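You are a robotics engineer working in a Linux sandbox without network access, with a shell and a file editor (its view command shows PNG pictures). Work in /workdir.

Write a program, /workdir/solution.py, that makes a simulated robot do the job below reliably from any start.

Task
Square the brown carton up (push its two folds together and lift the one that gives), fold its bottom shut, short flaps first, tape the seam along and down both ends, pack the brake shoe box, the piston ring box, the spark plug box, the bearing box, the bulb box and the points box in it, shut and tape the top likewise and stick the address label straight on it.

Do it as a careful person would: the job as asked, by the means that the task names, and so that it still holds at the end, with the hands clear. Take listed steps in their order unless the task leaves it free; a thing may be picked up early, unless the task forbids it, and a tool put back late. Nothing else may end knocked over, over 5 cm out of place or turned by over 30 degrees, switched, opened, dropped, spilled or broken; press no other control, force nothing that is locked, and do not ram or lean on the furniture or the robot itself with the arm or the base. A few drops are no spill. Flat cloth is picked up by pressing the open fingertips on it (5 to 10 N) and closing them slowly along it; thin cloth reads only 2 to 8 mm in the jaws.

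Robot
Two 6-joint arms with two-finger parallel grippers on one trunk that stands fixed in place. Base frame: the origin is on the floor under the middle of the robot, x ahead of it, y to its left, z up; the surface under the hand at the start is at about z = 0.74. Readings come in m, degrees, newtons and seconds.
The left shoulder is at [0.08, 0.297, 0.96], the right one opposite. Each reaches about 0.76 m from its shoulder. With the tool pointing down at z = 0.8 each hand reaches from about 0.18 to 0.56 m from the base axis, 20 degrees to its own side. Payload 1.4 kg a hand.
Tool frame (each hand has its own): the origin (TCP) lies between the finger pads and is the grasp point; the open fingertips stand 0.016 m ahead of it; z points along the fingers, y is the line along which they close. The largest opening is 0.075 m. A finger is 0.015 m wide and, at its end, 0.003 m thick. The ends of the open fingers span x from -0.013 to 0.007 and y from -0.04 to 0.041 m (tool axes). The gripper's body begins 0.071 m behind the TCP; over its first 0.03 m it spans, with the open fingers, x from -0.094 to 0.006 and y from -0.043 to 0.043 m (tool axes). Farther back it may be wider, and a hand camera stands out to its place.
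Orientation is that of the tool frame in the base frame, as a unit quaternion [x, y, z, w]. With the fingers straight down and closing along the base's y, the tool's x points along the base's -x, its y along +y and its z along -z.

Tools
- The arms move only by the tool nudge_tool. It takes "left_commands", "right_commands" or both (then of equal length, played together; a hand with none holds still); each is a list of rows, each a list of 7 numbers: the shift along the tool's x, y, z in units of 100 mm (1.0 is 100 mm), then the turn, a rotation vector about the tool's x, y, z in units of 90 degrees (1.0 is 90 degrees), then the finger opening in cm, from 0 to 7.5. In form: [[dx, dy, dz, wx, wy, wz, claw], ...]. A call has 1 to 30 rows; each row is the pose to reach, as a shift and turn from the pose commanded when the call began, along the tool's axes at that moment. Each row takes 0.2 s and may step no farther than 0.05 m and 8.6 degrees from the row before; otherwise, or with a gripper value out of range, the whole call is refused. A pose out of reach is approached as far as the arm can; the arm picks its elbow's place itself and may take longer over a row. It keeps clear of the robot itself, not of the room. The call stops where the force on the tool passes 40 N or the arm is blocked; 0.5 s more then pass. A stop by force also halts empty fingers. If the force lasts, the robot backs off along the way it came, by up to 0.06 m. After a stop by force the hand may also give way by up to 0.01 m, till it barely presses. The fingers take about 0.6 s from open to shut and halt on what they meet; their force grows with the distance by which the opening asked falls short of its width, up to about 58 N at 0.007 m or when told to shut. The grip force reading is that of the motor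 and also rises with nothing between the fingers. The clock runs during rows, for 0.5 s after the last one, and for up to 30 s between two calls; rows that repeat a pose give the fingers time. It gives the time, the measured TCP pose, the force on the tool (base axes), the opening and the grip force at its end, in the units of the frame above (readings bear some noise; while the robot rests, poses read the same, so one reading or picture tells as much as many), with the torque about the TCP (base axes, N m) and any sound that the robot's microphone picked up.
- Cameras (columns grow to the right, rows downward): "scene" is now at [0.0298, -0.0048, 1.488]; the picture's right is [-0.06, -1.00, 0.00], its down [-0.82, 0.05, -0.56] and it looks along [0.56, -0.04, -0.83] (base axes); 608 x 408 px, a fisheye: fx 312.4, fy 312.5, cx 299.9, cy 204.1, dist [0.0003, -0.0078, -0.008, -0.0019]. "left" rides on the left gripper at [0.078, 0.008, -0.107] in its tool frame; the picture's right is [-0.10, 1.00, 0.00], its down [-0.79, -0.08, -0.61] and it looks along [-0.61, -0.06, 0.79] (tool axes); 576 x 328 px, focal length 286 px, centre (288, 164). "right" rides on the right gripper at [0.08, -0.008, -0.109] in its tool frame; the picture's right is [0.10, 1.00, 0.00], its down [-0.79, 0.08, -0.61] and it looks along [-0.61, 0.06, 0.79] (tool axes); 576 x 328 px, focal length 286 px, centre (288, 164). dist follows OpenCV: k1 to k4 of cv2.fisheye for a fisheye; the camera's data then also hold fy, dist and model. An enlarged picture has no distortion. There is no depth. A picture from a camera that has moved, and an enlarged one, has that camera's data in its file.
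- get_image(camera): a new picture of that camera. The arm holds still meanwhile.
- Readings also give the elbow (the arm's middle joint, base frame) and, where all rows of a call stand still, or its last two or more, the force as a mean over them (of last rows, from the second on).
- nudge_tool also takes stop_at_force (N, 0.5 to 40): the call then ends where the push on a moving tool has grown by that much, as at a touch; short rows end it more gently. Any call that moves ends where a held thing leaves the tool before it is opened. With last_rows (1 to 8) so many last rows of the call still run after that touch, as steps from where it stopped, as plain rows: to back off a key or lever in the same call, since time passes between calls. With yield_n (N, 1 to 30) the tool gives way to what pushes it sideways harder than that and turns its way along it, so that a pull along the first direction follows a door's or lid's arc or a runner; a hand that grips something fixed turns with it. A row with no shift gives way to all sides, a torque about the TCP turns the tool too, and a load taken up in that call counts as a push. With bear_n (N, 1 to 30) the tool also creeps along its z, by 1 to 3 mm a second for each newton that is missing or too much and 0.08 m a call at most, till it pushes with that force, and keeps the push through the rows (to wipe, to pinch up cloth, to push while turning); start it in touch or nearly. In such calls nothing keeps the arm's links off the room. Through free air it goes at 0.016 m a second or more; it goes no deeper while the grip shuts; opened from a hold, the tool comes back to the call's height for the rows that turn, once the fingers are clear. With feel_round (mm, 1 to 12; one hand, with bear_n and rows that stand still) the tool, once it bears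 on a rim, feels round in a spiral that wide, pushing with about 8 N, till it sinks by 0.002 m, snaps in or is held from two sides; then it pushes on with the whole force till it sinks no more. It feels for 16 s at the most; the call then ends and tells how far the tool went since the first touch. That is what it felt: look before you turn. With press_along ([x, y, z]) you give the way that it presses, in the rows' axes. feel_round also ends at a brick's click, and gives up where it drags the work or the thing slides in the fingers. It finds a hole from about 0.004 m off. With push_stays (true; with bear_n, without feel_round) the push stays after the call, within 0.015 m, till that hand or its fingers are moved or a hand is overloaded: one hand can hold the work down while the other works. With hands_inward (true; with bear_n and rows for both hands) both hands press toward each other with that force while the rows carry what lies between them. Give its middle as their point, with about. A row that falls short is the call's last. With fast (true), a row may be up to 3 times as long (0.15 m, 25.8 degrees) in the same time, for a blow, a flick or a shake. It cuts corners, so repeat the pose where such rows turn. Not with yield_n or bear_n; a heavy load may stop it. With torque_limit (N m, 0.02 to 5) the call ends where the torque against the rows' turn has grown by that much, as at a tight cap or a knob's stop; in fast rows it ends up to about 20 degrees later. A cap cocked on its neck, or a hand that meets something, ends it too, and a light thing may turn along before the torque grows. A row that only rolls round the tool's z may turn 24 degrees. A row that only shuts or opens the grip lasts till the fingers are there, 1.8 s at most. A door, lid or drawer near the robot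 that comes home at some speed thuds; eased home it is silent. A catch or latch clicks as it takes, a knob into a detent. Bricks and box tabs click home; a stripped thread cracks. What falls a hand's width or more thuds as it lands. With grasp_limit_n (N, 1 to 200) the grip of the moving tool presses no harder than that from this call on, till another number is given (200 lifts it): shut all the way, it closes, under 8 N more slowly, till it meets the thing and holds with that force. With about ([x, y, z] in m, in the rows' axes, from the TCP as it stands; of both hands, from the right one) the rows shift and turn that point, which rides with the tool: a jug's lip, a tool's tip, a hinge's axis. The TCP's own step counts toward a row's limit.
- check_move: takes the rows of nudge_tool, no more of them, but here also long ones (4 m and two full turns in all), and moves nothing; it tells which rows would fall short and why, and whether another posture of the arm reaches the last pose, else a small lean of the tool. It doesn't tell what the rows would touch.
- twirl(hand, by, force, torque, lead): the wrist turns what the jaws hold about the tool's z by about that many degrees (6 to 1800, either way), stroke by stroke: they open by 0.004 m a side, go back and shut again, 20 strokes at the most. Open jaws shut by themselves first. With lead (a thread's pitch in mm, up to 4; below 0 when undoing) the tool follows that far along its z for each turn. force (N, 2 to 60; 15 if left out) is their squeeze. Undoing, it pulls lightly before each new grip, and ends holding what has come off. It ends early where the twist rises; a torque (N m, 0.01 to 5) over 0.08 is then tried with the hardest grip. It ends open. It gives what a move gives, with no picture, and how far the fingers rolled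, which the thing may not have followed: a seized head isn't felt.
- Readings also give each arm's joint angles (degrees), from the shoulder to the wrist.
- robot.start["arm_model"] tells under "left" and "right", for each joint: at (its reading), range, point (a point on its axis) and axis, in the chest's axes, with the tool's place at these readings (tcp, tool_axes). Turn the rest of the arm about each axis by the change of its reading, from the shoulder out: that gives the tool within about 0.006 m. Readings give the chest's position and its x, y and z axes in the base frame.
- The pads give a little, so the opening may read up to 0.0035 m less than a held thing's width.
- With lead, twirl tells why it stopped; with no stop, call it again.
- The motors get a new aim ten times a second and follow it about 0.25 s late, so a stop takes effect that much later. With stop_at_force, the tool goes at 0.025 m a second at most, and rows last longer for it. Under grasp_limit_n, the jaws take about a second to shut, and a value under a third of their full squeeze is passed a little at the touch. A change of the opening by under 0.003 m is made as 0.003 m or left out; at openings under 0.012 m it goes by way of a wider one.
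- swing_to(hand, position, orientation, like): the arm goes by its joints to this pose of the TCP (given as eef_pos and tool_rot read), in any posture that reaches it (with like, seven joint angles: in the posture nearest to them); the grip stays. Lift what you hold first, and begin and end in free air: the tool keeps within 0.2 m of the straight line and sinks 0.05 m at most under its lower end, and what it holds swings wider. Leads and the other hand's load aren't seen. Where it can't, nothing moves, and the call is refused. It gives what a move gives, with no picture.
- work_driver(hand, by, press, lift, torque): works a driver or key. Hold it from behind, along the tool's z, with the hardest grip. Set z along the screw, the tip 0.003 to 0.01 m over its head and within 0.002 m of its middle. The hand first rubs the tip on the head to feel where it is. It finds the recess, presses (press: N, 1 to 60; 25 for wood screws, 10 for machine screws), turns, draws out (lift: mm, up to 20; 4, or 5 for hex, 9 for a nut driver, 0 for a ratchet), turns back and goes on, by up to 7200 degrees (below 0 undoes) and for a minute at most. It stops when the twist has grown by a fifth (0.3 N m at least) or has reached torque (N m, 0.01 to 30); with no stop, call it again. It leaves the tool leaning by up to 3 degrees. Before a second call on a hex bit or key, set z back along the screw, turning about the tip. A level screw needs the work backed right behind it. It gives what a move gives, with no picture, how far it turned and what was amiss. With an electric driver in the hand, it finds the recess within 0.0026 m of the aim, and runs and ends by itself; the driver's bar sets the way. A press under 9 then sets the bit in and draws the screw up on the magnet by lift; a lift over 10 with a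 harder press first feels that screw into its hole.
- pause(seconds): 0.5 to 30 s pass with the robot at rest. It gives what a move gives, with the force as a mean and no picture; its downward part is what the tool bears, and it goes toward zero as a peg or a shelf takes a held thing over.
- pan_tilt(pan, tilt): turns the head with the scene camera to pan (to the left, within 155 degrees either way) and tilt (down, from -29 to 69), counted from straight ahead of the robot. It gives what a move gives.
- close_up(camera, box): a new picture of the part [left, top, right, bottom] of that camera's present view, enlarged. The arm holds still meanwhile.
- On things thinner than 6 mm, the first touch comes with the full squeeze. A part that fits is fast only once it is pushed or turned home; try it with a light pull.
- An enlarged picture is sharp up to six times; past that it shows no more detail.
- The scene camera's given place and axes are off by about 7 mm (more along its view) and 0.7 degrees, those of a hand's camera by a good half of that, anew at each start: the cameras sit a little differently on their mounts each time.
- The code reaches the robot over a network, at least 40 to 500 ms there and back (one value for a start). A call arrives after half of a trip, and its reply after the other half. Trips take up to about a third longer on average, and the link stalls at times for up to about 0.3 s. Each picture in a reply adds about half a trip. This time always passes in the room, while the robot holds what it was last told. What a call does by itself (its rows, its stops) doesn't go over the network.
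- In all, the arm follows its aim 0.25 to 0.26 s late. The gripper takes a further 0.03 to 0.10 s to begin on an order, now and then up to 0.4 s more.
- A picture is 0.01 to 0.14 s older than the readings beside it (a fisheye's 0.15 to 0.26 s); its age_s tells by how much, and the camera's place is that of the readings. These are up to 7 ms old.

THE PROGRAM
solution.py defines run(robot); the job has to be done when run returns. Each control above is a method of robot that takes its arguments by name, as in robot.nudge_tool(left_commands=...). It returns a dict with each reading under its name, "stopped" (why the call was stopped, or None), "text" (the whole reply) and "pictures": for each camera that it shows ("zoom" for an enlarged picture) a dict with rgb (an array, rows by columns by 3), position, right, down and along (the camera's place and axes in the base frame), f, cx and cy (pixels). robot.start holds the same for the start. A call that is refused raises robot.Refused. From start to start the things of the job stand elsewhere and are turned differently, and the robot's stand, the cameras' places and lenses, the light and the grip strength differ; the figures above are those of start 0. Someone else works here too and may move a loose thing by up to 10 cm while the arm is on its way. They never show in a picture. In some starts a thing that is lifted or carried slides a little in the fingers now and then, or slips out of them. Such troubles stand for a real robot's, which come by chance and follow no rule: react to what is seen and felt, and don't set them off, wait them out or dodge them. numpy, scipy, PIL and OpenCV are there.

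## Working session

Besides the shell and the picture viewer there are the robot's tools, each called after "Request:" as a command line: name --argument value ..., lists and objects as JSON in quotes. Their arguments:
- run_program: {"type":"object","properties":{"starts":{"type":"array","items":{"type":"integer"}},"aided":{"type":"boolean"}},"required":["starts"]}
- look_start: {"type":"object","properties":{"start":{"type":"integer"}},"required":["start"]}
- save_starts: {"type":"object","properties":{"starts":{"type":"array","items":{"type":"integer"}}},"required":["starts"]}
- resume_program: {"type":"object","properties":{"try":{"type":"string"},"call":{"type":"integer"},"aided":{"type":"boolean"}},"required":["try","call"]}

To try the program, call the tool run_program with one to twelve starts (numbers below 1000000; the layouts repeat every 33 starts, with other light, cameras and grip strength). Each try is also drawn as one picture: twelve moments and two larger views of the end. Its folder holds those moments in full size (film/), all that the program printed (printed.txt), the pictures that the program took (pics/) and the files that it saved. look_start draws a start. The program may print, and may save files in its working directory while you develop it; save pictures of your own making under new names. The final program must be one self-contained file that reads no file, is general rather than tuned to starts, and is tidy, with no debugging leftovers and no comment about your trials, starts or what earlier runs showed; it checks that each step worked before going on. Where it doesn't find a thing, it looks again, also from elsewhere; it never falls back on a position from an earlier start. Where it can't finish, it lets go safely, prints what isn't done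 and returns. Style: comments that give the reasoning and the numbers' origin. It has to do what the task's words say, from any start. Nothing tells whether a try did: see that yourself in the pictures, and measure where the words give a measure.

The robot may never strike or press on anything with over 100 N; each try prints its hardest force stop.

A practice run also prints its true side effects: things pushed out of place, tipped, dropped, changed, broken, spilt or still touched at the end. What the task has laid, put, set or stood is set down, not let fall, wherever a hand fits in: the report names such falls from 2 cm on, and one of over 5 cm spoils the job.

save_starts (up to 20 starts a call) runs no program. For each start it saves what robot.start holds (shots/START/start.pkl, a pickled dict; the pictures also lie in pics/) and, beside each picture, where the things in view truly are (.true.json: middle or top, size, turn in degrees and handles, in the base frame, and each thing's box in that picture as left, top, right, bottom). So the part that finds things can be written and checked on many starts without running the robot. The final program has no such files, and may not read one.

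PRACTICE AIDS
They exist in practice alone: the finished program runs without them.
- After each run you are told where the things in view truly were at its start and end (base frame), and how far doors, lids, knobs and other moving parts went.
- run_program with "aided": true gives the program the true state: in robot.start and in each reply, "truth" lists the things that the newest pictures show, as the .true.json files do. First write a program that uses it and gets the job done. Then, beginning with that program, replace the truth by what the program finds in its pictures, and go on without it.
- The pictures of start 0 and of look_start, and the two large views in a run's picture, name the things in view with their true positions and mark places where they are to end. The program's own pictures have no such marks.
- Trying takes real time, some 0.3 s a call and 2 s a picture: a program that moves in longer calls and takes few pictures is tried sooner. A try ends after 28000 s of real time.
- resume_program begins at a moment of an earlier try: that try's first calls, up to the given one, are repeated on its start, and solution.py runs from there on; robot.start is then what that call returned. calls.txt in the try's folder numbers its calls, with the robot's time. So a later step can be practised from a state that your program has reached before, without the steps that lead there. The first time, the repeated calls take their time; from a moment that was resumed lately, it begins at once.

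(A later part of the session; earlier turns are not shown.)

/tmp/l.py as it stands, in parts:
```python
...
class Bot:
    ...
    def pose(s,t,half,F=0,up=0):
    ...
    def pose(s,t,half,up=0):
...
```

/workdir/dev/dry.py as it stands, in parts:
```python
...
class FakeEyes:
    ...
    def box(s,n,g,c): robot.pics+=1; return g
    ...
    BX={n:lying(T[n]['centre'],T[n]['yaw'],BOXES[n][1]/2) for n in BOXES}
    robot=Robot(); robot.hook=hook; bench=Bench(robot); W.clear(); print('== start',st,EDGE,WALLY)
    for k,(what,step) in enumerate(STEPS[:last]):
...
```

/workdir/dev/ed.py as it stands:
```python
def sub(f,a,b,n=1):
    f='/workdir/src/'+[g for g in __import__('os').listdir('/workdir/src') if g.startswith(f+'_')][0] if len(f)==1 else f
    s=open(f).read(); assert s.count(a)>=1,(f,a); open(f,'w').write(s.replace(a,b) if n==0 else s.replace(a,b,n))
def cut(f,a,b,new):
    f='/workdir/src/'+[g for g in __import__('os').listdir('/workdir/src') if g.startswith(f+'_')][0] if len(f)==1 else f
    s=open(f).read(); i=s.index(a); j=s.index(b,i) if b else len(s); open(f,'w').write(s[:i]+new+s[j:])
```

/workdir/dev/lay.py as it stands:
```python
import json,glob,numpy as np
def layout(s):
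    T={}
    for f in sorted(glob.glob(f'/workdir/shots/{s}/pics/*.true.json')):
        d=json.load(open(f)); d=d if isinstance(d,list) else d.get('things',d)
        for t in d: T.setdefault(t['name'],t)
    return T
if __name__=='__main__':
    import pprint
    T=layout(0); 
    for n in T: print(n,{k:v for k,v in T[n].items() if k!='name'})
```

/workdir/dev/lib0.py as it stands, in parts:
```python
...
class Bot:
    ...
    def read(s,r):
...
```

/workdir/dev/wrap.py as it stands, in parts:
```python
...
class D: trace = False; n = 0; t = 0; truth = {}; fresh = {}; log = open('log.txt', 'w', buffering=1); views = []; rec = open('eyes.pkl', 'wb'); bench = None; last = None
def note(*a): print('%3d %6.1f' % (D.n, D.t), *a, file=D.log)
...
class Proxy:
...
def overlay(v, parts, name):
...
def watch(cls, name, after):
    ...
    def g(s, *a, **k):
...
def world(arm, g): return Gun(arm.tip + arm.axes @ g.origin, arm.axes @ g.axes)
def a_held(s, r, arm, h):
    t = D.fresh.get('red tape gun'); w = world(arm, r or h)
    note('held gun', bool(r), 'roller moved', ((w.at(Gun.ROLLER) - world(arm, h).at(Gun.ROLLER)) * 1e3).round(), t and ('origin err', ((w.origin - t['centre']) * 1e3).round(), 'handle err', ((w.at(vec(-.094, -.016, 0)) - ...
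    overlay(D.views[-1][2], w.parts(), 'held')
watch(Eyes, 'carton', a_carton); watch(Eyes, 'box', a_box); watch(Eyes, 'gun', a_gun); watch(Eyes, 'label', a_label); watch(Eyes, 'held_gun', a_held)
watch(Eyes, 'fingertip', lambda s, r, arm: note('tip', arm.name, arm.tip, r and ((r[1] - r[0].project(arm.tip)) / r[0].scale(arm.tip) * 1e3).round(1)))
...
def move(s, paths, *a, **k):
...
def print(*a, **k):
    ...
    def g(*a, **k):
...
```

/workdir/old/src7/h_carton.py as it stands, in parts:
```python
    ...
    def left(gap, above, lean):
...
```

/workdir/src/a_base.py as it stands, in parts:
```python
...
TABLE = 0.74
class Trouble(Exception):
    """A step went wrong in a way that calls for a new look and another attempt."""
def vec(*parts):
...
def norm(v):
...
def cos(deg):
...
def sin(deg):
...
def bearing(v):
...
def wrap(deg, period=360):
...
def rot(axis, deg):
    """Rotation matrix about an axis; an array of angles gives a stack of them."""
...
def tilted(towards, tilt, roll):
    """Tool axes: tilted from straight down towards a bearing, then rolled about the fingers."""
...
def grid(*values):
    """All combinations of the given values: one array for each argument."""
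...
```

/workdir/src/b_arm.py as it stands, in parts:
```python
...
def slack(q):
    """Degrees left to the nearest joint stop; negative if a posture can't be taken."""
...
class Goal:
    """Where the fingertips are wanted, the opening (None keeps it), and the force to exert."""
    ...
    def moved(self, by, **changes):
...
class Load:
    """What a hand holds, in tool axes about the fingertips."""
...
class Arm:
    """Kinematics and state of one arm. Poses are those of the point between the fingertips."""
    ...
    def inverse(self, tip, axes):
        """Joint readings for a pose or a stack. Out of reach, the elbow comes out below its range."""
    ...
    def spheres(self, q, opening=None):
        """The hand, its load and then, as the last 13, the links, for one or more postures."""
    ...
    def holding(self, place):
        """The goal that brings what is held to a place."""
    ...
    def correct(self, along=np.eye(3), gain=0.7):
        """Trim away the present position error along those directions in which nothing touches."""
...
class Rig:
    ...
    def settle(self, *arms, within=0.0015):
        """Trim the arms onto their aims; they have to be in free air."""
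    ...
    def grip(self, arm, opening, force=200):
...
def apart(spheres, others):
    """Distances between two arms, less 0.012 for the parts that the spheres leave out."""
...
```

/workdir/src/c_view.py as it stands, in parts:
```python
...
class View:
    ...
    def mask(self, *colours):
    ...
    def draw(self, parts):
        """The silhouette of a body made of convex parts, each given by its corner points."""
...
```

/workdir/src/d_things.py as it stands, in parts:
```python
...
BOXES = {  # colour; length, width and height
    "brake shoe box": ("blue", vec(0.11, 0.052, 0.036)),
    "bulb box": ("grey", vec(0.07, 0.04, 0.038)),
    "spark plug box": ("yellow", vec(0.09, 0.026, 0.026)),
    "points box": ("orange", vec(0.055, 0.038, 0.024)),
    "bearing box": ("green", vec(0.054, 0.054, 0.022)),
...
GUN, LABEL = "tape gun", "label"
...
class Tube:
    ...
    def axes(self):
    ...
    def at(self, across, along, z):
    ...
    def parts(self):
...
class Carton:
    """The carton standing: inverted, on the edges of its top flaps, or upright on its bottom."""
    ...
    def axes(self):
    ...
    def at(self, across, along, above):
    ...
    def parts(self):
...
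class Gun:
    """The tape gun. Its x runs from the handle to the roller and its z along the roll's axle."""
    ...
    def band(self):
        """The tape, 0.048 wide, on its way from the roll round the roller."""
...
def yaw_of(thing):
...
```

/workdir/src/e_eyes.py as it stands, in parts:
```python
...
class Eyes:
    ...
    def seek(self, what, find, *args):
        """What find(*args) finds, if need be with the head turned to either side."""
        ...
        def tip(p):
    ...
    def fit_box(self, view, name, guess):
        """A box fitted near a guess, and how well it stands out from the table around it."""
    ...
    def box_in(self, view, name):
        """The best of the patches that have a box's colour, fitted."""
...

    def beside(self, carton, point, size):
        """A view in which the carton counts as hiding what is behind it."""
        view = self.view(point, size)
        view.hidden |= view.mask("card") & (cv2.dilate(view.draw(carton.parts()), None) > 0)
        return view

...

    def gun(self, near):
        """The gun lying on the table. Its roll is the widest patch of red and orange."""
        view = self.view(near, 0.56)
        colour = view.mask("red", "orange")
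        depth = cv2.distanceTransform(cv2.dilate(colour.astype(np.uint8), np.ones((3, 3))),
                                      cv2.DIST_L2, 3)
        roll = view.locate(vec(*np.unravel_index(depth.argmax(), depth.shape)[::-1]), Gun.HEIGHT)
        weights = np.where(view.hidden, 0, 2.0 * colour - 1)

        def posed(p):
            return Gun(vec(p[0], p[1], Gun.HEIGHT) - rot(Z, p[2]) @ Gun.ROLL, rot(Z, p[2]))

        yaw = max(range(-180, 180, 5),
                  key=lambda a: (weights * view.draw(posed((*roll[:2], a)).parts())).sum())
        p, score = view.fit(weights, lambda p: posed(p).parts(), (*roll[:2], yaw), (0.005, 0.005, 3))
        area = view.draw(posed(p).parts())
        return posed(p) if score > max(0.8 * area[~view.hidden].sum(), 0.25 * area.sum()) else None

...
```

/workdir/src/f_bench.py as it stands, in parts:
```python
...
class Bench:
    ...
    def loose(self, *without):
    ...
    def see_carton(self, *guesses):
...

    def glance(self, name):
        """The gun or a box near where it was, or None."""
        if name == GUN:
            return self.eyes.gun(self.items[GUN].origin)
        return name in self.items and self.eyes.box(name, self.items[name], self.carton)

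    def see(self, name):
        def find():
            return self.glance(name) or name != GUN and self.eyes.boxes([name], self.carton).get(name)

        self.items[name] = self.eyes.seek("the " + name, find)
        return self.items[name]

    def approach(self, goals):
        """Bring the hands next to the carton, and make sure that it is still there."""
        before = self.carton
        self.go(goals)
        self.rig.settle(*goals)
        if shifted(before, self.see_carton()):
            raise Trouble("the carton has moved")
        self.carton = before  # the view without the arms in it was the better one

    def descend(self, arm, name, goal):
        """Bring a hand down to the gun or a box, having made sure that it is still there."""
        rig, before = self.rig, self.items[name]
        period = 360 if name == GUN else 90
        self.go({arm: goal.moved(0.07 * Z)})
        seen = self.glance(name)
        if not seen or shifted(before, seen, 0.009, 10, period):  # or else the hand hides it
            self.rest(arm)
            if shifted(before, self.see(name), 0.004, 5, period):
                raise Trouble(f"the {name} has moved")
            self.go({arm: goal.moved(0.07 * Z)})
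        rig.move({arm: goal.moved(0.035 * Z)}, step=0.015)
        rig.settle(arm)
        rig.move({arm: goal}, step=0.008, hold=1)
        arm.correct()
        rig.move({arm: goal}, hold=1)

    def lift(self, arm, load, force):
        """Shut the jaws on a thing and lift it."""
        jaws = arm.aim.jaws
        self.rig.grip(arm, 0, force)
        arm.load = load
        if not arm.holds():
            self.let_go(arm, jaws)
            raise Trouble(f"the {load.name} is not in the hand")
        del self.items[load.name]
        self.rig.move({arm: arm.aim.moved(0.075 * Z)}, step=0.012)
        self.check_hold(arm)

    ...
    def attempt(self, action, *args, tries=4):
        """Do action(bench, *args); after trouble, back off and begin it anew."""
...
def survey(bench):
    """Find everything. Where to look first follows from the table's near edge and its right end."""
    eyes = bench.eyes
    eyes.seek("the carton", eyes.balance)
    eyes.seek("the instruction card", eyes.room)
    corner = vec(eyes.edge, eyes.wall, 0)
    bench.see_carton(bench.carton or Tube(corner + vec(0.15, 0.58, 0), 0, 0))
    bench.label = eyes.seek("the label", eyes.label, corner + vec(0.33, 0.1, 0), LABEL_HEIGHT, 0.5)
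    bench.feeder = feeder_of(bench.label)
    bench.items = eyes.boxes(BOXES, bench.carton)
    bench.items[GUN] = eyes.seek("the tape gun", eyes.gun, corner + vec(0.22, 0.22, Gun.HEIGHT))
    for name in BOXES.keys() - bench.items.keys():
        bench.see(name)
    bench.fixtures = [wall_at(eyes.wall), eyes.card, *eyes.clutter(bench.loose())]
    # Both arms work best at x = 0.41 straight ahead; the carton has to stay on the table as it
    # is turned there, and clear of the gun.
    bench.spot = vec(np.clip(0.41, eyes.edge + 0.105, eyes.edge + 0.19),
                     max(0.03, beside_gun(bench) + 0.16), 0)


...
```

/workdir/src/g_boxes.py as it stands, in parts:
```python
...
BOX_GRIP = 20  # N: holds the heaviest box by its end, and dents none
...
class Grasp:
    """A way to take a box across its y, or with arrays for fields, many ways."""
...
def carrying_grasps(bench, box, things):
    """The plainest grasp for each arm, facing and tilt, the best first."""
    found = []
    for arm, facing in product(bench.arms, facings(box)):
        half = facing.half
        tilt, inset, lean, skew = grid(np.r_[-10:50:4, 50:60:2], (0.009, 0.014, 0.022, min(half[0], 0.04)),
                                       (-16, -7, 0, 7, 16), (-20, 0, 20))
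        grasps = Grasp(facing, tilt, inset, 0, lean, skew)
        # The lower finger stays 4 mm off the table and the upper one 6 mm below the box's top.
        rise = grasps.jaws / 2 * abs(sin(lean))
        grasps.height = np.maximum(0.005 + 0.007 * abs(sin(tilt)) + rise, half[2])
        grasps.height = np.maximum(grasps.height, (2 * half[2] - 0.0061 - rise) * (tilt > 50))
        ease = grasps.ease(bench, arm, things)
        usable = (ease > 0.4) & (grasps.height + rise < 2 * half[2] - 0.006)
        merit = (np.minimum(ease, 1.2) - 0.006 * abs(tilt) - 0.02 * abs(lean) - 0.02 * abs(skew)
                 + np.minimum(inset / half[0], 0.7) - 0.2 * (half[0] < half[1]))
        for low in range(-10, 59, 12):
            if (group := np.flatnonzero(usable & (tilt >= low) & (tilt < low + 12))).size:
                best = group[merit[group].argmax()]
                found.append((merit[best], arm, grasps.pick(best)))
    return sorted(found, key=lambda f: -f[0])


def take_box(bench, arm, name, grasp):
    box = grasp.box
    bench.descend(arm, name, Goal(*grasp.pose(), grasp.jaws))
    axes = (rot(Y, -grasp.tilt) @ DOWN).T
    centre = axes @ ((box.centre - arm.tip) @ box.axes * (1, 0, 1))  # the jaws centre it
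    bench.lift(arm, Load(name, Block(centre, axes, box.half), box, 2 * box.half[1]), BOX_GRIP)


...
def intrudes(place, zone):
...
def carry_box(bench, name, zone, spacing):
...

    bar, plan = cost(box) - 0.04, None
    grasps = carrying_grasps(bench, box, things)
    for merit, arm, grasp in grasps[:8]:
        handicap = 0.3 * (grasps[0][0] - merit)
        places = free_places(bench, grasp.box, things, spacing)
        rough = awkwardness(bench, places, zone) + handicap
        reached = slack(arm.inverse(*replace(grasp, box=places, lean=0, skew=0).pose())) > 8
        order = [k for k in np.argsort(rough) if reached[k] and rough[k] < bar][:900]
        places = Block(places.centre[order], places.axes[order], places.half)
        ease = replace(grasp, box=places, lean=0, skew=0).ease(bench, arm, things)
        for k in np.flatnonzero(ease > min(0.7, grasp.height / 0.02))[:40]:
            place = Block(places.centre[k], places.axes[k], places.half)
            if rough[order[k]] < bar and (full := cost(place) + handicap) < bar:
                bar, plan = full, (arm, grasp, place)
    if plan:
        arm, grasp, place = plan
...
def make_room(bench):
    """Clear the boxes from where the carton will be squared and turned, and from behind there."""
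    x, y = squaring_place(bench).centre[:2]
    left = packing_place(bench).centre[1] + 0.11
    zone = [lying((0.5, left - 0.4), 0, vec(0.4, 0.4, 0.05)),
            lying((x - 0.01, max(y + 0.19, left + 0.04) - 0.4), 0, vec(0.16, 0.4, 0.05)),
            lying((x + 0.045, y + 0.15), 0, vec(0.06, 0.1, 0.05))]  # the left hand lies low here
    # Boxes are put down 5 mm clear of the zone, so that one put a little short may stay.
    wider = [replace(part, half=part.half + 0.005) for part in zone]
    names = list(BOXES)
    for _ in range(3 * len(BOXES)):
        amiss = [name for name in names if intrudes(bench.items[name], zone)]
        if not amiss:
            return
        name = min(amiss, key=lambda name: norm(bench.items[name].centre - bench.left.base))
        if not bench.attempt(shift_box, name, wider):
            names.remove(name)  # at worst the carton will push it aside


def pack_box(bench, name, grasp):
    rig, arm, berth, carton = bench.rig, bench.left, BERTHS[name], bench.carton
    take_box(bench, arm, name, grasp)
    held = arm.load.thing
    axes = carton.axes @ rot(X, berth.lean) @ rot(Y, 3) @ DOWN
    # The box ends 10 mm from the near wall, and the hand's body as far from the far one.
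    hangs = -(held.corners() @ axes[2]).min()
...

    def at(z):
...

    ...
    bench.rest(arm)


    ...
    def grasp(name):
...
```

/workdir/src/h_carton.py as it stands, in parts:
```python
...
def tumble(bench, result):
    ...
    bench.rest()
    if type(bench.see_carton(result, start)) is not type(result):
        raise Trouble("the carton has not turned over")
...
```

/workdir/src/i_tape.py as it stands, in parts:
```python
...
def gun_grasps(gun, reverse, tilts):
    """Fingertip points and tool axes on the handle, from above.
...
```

```bash
cd /workdir; dev/l 086_start43 100 140 | cut -c1-100 | grep -v " l \[0.48" | grep -v "^... ..... [lr] " | head -8;  dev/l 086_start43 140 422 | grep -c PRINT; grep -c "" runs/086_start43/printed.txt; sort runs/086_start43/printed.txt | uniq -c | sort -rn | head -5| cut -c1-100; dev/l 086_start40 117 125 | grep points| cut -c1-100; ls runs/086_start35/o14*_box.jpg runs/086_start43/o1[12]*_box.jpg; grep "TRUE \(piston\|points\|carton leaf\)" runs/086_start{35,43}/log.txt | cut -c1-120
```

```text
100 181.0 points box [0.503 0.415 0.752] y18 err [3. -3. 0.] -0
100 181.0 > shift_box points box
101 181.0 points box [0.502 0.415 0.752] y18 err [2. -3. 0.] -0
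101 181.0 > carry_box points box
101 181.0 > take_box points box
103 187.3 points box [0.502 0.415 0.752] y17 err [2. -3. 0.] -1
118 214.1 points box [0.507 0.416 0.752] y18 err [2. -3. 0.] 0
118 214.1 > shift_box points box
0
7
      3 the carton is not to be seen; trying again
      2 the carton has not turned over; trying again
      1 calls 603 t 1126.6 real 1425
      1 Stopped: the carton is not to be seen. Not done: folding the short bottom flaps, folding the
120 184.9 > shift_box points box
121 184.9 points box [0.615 0.229 0.752] y-51 err [3. 3. 0.] -1
121 184.9 > carry_box points box
121 184.9 > take_box points box
123 190.6 points box [0.615 0.229 0.752] y-51 err [3. 3. 0.] -1
runs/086_start35/o145_box.jpg
runs/086_start35/o149_box.jpg
runs/086_start35/log.txt:1134 1831.4 TRUE carton leaflet [0.898, -0.11, 0.873] -90.0 0
runs/086_start35/log.txt:1134 1831.4 TRUE piston ring box [0.762, 0.036, 0.749] 91.0 0
runs/086_start35/log.txt:1134 1831.4 TRUE points box [0.386, 0.154, 0.759] 2.0 0
runs/086_start43/log.txt:603 1126.6 TRUE carton leaflet [0.795, -0.055, 0.873] -89.0 0
runs/086_start43/log.txt:603 1126.6 TRUE piston ring box [0.567, 0.309, 0.749] -19.0 0
runs/086_start43/log.txt:603 1126.6 TRUE points box [0.506, 0.419, 0.752] 18.0 0ls: cannot access 'runs/086_start43/o1[12]*_box.jpg': No such file or directory
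```

```bash
cd /workdir/dev; python - <<'E'
exec(open('/workdir/dev/ed.py').read())
cut('g','        tilt, inset, lean, skew = grid(np.r_[-10:50:4','        for low in range(-10, 59, 12):','''        # Tilted beyond 50 degrees for reach, the hand has to stay high, or its camera would touch.
        tilt, depth = np.c_[grid(range(-10, 51, 4), half[2:]),
                            grid(range(52, 59, 2), {half[2], 0.009, 0.0065})]
        k, inset, lean, skew = grid(range(len(tilt)), (0.009, 0.014, 0.022, min(half[0], 0.04)),
                                    (-16, -7, 0, 7, 16), (-20, -10, 0, 10, 20))
        tilt, depth = tilt[k.astype(int)], depth[k.astype(int)]
        grasps = Grasp(facing, tilt, inset, 0, lean, skew)
        rise = grasps.jaws / 2 * abs(sin(lean))
        grasps.height = np.maximum(0.005 + 0.007 * abs(sin(tilt)) + rise, 2 * half[2] - depth)
        # How far below the box's top, and beyond its near end, the worse placed finger is.
        depth = 2 * half[2] - grasps.height - rise
        overlap = inset - half[1] * abs(sin(skew) / cos(skew))
        ease = grasps.ease(bench, arm, things)
        usable = (ease > 0.3) & (depth > 0.006) & (overlap > 0.008)
        merit = (np.minimum(ease, 1.2) - 0.006 * abs(tilt) - 0.02 * abs(lean) - 0.02 * abs(skew)
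                 + np.minimum(overlap / half[0], 0.7) + np.minimum(depth / 0.01, 1)
                 - 0.2 * (half[0] < half[1]))
''')
sub('g',"order = [k for k in np.argsort(rough) if reached[k] and rough[k] < bar][:900]","""reached &= (norm(places.centre - box.centre) > 0.02) | (
            abs(wrap(bearing(places.axes[..., 0]) - yaw_of(grasp.box))) > 14)  # worth the while
        order = [k for k in np.argsort(rough) if reached[k] and rough[k] < bar][:900]""")
cut('g','    names = list(BOXES)\n','\n\ndef pack_box','''    moves = dict.fromkeys(BOXES, 3)  # at worst the carton will push a box aside
    while amiss := [name for name in BOXES if moves[name] and intrudes(bench.items[name], zone)]:
        name = min(amiss, key=lambda name: norm(bench.items[name].centre - bench.left.base))
        moves[name] = moves[name] - 1 if bench.attempt(shift_box, name, wider) else 0
''')
E
sed -n 70,140p dry.py | grep -n "environ" | cut -c1-200; (Q=1 N=10 timeout 570 python dry.py $(seq 0 2 32) > /tmp/d0.txt 2>&1 &  Q=1 N=10 timeout 570 python dry.py $(seq 1 2 31) > /tmp/d1.txt 2>&1; wait); cat /tmp/d0.txt /tmp/d1.txt | grep -o "== start [0-9]* [0-9.]*\|[lr]:[a-z]*([0-9]*,\(9\|14\)[^)]*)\|STUCK [a-z]*\|TURN [a-z]*\|Trouble.*\|can't.*\|Error.*" | tr '\n' ' ' | sed 's/== start/\n/g' | cut -c1-200
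```

```text
15:quiet=os.environ.get('Q'); last=int(os.environ.get('N',99))
25:        if os.environ.get('B') and k>1:

 0 0.243 
 2 0.343 l:pis(56,14,l0,s-10) l:poi(38,14) 
 4 0.343 r:pis(52,9) TURN bra 
 6 0.243 
 8 0.193 
 10 0.293 TURN spa 
 12 0.293 l:poi(46,14) TURN bra 
 14 0.243 l:poi(42,14) 
 16 0.293 
 18 0.193 
 20 0.193 
 22 0.193 
 24 0.193 
 26 0.193 
 28 0.243 
 30 0.243 
 32 0.293 l:poi(56,9) 
 1 0.293 
 3 0.243 l:poi(26,14) 
 5 0.293 l:pis(46,14) l:spa(2,14) 
 7 0.343 l:poi(46,14) 
 9 0.243 
 11 0.293 
 13 0.243 TURN spa 
 15 0.193 
 17 0.343 TURN spa 
 19 0.193 
 21 0.293 l:poi(34,14) 
 23 0.243 l:poi(22,14) 
 25 0.293 
 27 0.293 
 29 0.193 
 31 0.293 
```

```bash
cd /workdir; dev/l 083_start12 132 146 | cut -c1-90 | grep -v "PRINT\|!" | sed -n '1,2p;7,12p;$p'; echo; dev/l 082_start1 573 590 | cut -c1-90 | grep -v "PRINT\|!" | sed -n '1,16p'
```

```text
132 250.3 bearing box [0.546 0.272 0.751] y-22 err [-2. -0. 0.] -0
132 250.3 > carry_box bearing box
137 262.0 l [0.541 0.274 0.785] e[-1 0 -1] r0 o75.0 
138 264.1 l [0.545 0.273 0.759] e[3 -1 8] r1 o75.0 
139 265.4 l [0.541 0.273 0.751] e[0 -1 0] r1 o75.0 
140 268.4 l [0.541 0.273 0.751] e[0 -1 0] r1 o53.8 
141 271.7 l [0.536 0.273 0.812] e[0 0 0] r0 o18.6 
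142 272.8 l [0.536 0.274 0.812] e[0 0 0] r0 r [0.5 -0.297 1.14] e[0 0 0] r0 
146 277.5 l [0.541 0.273 0.822] e[0 0 0] r0 r [0.5 -0.301 1.139] e[0 0 1] r0 

573 1278.9 bearing box [0.573 0.387 0.751] y62 err [-4. 1. 0.] -1
573 1278.9 > pack_box bearing box
573 1278.9 > take_box bearing box
575 1284.7 bearing box [0.573 0.387 0.751] y62 err [-4. 1. 0.] -1
576 1286.9 l [0.572 0.38 0.794] e[3 -1 10] r1 o75.1 
577 1288.2 l [0.571 0.379 0.785] e[1 -1 1] r1 o75.1 
578 1290.4 l [0.572 0.38 0.751] e[2 -1 2] r1 o75.1 
579 1291.7 l [0.57 0.38 0.747] e[0 -1 -2] r1 o75.1 
580 1295.2 l [0.57 0.38 0.744] e[0 0 -5] r1 o53.7 
581 1297.6 l [0.561 0.379 0.8] e[-9 -2 -24] r2 o53.7 
583 1300.8 l [0.566 0.331 0.849] e[0 -1 0] r0 o18.4 r [0.503 -0.297 1.132] e[0 0 0] r0 
587 1306.1 l [0.57 0.375 0.82] e[0 -1 -3] r0 r [0.502 -0.299 1.134] e[0 0 0] r0 
```

```bash
cd /workdir/dev; python - <<'E'
exec(open('/workdir/dev/ed.py').read())
cut('e','    def beside(self, carton','    def gun(self, near)','''    def beside(self, others, point, size):
        """A view in which the carton and the white parts of other things count as hidden."""
        view = self.view(point, size)
        for thing in (self.card, *others):
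            colour = "card" if isinstance(thing, (Tube, Carton)) else "grey"
            view.hidden |= view.mask(colour) & (cv2.dilate(view.draw(thing.parts()), None) > 0)
        return view

    def box(self, name, guess, others):
        """A box on the table near where it was, or None."""
        quality, box = self.fit_box(self.beside(others, guess.centre, 0.22), name, guess)
        if quality < 0.75:
            quality, box = self.box_in(self.beside(others, guess.centre, 0.42), name)
            if quality > 0.6:
                quality, box = self.fit_box(self.beside(others, box.centre, 0.22), name, box)
        return box if quality > 0.6 else None

    def boxes(self, names, others):
        """Those of the named boxes that lie anywhere on the table."""
        views = [self.beside(others, vec(0.5, y, TABLE), 0.6) for y in (0.38, 0.05)]
        found = {}
        for name in names:
            quality, box = max((self.box_in(view, name) for view in views), key=lambda f: f[0])
            if quality > 0.55 and (box := self.box(name, box, others)):
                found[name] = box
        return found

''')
cut('f','    def glance(self, name):','    def approach(','''    def glance(self, name):
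        """The gun or a box near where it was, or None."""
        thing = self.items.get(name)
        if name == GUN:
            return self.eyes.gun(thing.origin)
        return thing and self.eyes.box(name, thing, self.loose(thing))

    def see(self, name):
        def find():
            others = self.loose(self.items.get(name))
            return self.glance(name) or name != GUN and self.eyes.boxes([name], others).get(name)

        self.items[name] = self.eyes.seek("the " + name, find)
        return self.items[name]

''')
sub('f',"eyes.boxes(BOXES, bench.carton)","eyes.boxes(BOXES, [bench.carton])")
cut('f','        rig.move({arm: goal.moved(0.035 * Z)}, step=0.015)\n        rig.settle(arm)','    def lift(self','''        # If the hand does not get down, a finger stands on the thing; so it tries to either side.
        for aside in (0, 0.007, -0.007, 0.013, -0.013):
            there = goal.moved(aside * goal.axes[:, 1])
            rig.move({arm: there.moved(0.04 * Z)}, step=0.015)
            rig.settle(arm)
            for _ in range(3):
                rig.move({arm: there}, step=0.008, hold=1)
                if arm.correct() < 0.002:
                    break
            if arm.tip[2] < there.tip[2] + 0.006:
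                return
            arm.trim = np.zeros(3)
            rig.move({arm: there.moved(0.04 * Z)}, step=0.015)
        raise Trouble(f"the hand does not get down to the {name}")

''')
sub('g','''    box = grasp.box
    bench.descend(arm, name, Goal(*grasp.pose(), grasp.jaws))
''','''    rig, box, goal = bench.rig, grasp.box, Goal(*grasp.pose(), grasp.jaws)
    bench.descend(arm, name, goal)
    if grasp.inset < 0.015:  # so little of it between the pads may not bear it: draw it nearer first
        rig.grip(arm, 0, BOX_GRIP)
        goal, start, along = arm.aim, arm.tip, box.axes[:, 0]
        rig.move({arm: goal.moved(-0.017 * along)}, step=0.005, hold=1)
        box = replace(box, centre=box.centre + along * ((arm.tip - start) @ along))
        rig.grip(arm, grasp.jaws)
        rig.move({arm: replace(goal, jaws=None)}, step=0.005, hold=1)
''')
E
grep -n "def a_box" wrap.py | cut -c1-80; cat v1.py | head -20; cat rep.py | head -30
```

```text
80:def a_box(s, r, n, g, c): note(n, err(r, n, 0, 90)); (r or overlay(D.views[-1
exec(open('rep.py').read())
class RE(Eyes):
    def __init__(s,r): s.r=r; s.k=0; vars(s).update(r['state']['eyes'])
    def view(s,*a,**k):
        v=viewof(s.r,min(s.k,len(s.r['views'])-1),k.get('shrink',2)); s.k+=1; s.v=v; return v
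for run in sys.argv[1:]:
  for r in records(run):
    if r['name']!='carton' or r['views'][0][0]<1e5: continue
    t=time.time(); e=RE(r); c=e.carton(*r['args']); T=r['truth']
    print(r['n'],e.k,c and c.numbers(), r['result'] and r['result'].numbers(),'%.1fs'%(time.time()-t))
"""replay of recorded vision calls"""
exec(open('/workdir/dev/base.py').read())
def thaw(o):
    if isinstance(o, tuple) and o[0] == '@': return globals()[o[1]](**thaw(o[2]))
    if isinstance(o, dict): return {k: thaw(v) for k, v in o.items()}
    if isinstance(o, list): return [thaw(v) for v in o]
    return o
def records(run):
    d=glob.glob(f'/workdir/runs/{run}*')[0]; f=open(d+'/eyes.pkl','rb'); out=[]
    while True:
        try: r=pickle.load(f)
        except EOFError: return out
        r['dir']=d; r['state']=thaw(r['state']); r['args']=thaw(r['args']); r['result']=thaw(r['result']); out.append(r)
@lru_cache
def sums(d): return {int(cv2.imread(f).sum()):f for f in glob.glob(d+'/pics/*zoom*.png')}
def pic(r,n): return loadpic(sums(r['dir'])[n] if n>1e5 else sorted(glob.glob(r['dir']+'/pics/*zoom*.png'))[-1])
def viewof(r,k=-1,shrink=2):
    n,h=r['views'][k]; e=r['state']['eyes']; v=View(pic(r,n),e['mount'],e['cast'],shrink); v.hidden=np.unpackbits(h)[:v.hidden.size].reshape(v.shape)>0; return v
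```

```bash
cd /workdir/dev; python - <<'E'
exec(open('/workdir/dev/ed.py').read())
sub('h',"    if type(bench.see_carton(result, start)) is not type(result):","    if type(bench.see_carton(result, replace(start, centre=result.centre))) is not type(result):")
s=open('wrap.py').read()
a=s.index("    note('held gun'"); b=s.index("watch(Eyes, 'carton'")
s=s[:a]+"""    c = D.bench.carton; e = ''
    if t:
        o = vec(*t['centre']); v = (vec(*t['handles'][0]) - o) @ c.axes; lean = np.degrees(np.arctan2(v[1], v[2]) - np.arctan2(0.016, 0.094))
        true = o + c.axes @ vec(-v[0] * 1.5, 0.05 * cos(lean) - 0.1415 * sin(lean), -0.05 * sin(lean) - 0.1415 * cos(lean))
        e = '%s %.0f %.0f' % (((w.at(Gun.ROLLER) - true) @ c.axes * 1e3).round(), lean, np.degrees(v[0] / 0.095))
    note('held gun', bool(r), ((w.at(Gun.ROLLER) - world(arm, h).at(Gun.ROLLER)) @ c.axes * 1e3).round(), e)
    overlay(D.views[-1][2], [w.band()], 'held')
"""+s[b:]
open('wrap.py','w').write(s)
E
timeout 500 python dry.py 4 2 8 2>&1 | grep "==\|tap\|lab\|stand\|rror\|rouble" | cut -c1-170; python mk.py
```

```text
== start 4 0.343 -0.433
   standing it on its top t=223 calls=81 pics=43 cpu 1 {'lean': (2, 'right', [0.49, -0.12, 0.89], 'miss 0')}
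   taping the bottom t=498 calls=202 pics=64 cpu 4 {'arms': -0.04} >0.47,-0.26 >0.47,-0.26
   standing it upright t=574 calls=224 pics=77 cpu 0 {}
   taping the top t=1118 calls=446 pics=153 cpu 1 {'arms': -0.038} >0.47,-0.26
   sticking on the label t=1230 calls=480 pics=166 cpu 1 {'rfeeder': -0.036, 'lean': (3, 'right', [0.31, -0.04, 0.89], 'miss 0')}
   putting the tape gun back t=1255 calls=492 pics=168 cpu 0 {} >0.60,-0.19
== start 2 0.343 -0.533
   standing it on its top t=197 calls=76 pics=40 cpu 0 {'lean': (2, 'right', [0.49, -0.12, 0.89], 'miss 0')}
   taping the bottom t=474 calls=197 pics=61 cpu 8 {'arms': -0.04} >0.43,-0.35 >0.43,-0.35
   standing it upright t=549 calls=219 pics=74 cpu 0 {}
   taping the top t=1070 calls=433 pics=142 cpu 1 {'arms': -0.038} >0.43,-0.35
   sticking on the label t=1182 calls=469 pics=155 cpu 3 {'rgun': 0.003, 'rfeeder': -0.036, 'lean': (23, 'right', [0.31, -0.04, 0.89], 'miss 0'), 'arms': 0.006}
   putting the tape gun back t=1208 calls=481 pics=157 cpu 0 {} >0.59,-0.30
== start 8 0.193 -0.483
   standing it on its top t=204 calls=76 pics=43 cpu 1 {}
   taping the bottom t=499 calls=201 pics=64 cpu 7 {'arms': -0.029} >0.29,-0.30 >0.29,-0.30
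   standing it upright t=579 calls=224 pics=77 cpu 0 {}
   taping the top t=1048 calls=414 pics=129 cpu 1 {'arms': -0.032} >0.29,-0.30
   sticking on the label t=1163 calls=449 pics=142 cpu 3 {'rgun': -0.003, 'rfeeder': -0.036, 'lean': (13, 'right', [0.25, -0.04, 0.89], 'miss 0')}
   putting the tape gun back t=1190 calls=461 pics=144 cpu 0 {} >0.44,-0.25
```

```bash
cd /workdir/dev; cat > /tmp/s.py <<'E'
exec(open('base.py').read())
R=Arm('right');L=Arm('left'); gun=Gun(vec(.3,-.3,Gun.HEIGHT),rot(Z,-80)); (tip,),(axes,)=gun_grasps(gun,True,[15])
held=Gun((gun.origin-tip)@axes,axes.T@gun.axes); R.load=Load(GUN,held,gun,0,0,held.at(Gun.ROLLER))
def rs(c,poses):
    o=[]
    for al,ab,lean in poses:
        a=c.axes@rot(X,-lean)@np.column_stack([-Z,-Y,-X]); g=R.holding(Gun(c.at(0,al,ab)-a@Gun.ROLLER,a)); o.append(R.spheres(R.inverse(g.tip,g.axes),.025))
    return np.vstack(o)
late=((0,.014,5),(.045,.014,24),(.09,.014,43),(.126,-.01,46),(.126,-.05,54),(.19,-.04,36),(.25,-.02,17),(.21,.06,10))
cs=[Carton(vec(x,y,0),yaw,inv) for x,y,yaw,inv in product((.37,.46),(.02,.11),(49,57),(0,1))]
T=grid(range(-130,-60,5),range(35,66,5),range(-150,-40,10)); A=tilted(*T)
for along in (.03,0,-.02):
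  S=np.full(len(A),99.);G=S.copy()
  for c in cs:
    q=L.inverse(c.at(.052,along,.003),A); S=np.minimum(S,slack(q)); S=np.minimum(S,slack(L.inverse(c.at(.07,along,.043),A))); G=np.minimum(G,apart(L.spheres(q,0),rs(c,late)).min(-1)*1e3)
  m=np.minimum(S*2,G+10); print(along,[(T[:,k].astype(int).tolist(),round(S[k]),round(G[k])) for k in np.argsort(-m)[:4]])
for c in cs[::3]:
    q=L.inverse(c.at(0,.06,.003),c.axes@tilted(-90,42,0)); print(round(apart(L.spheres(q,.035),rs(c,late[:1])).min()*1e3),end=' ')
E
python /tmp/s.py
```

```text
0.03 [([-95, 35, -60], -8, -62), ([-80, 35, -70], 12, -63), ([-95, 35, -70], -10, -63), ([-85, 40, -50], 9, -63)]
0 [([-85, 35, -80], 0, -62), ([-85, 40, -70], 4, -62), ([-80, 35, -80], 9, -63), ([-85, 35, -70], 0, -63)]
-0.02 [([-80, 40, -70], 10, -62), ([-75, 35, -100], 15, -62), ([-80, 45, -50], 15, -62), ([-80, 40, -80], 10, -62)]
27 27 27 27 27 27 
```

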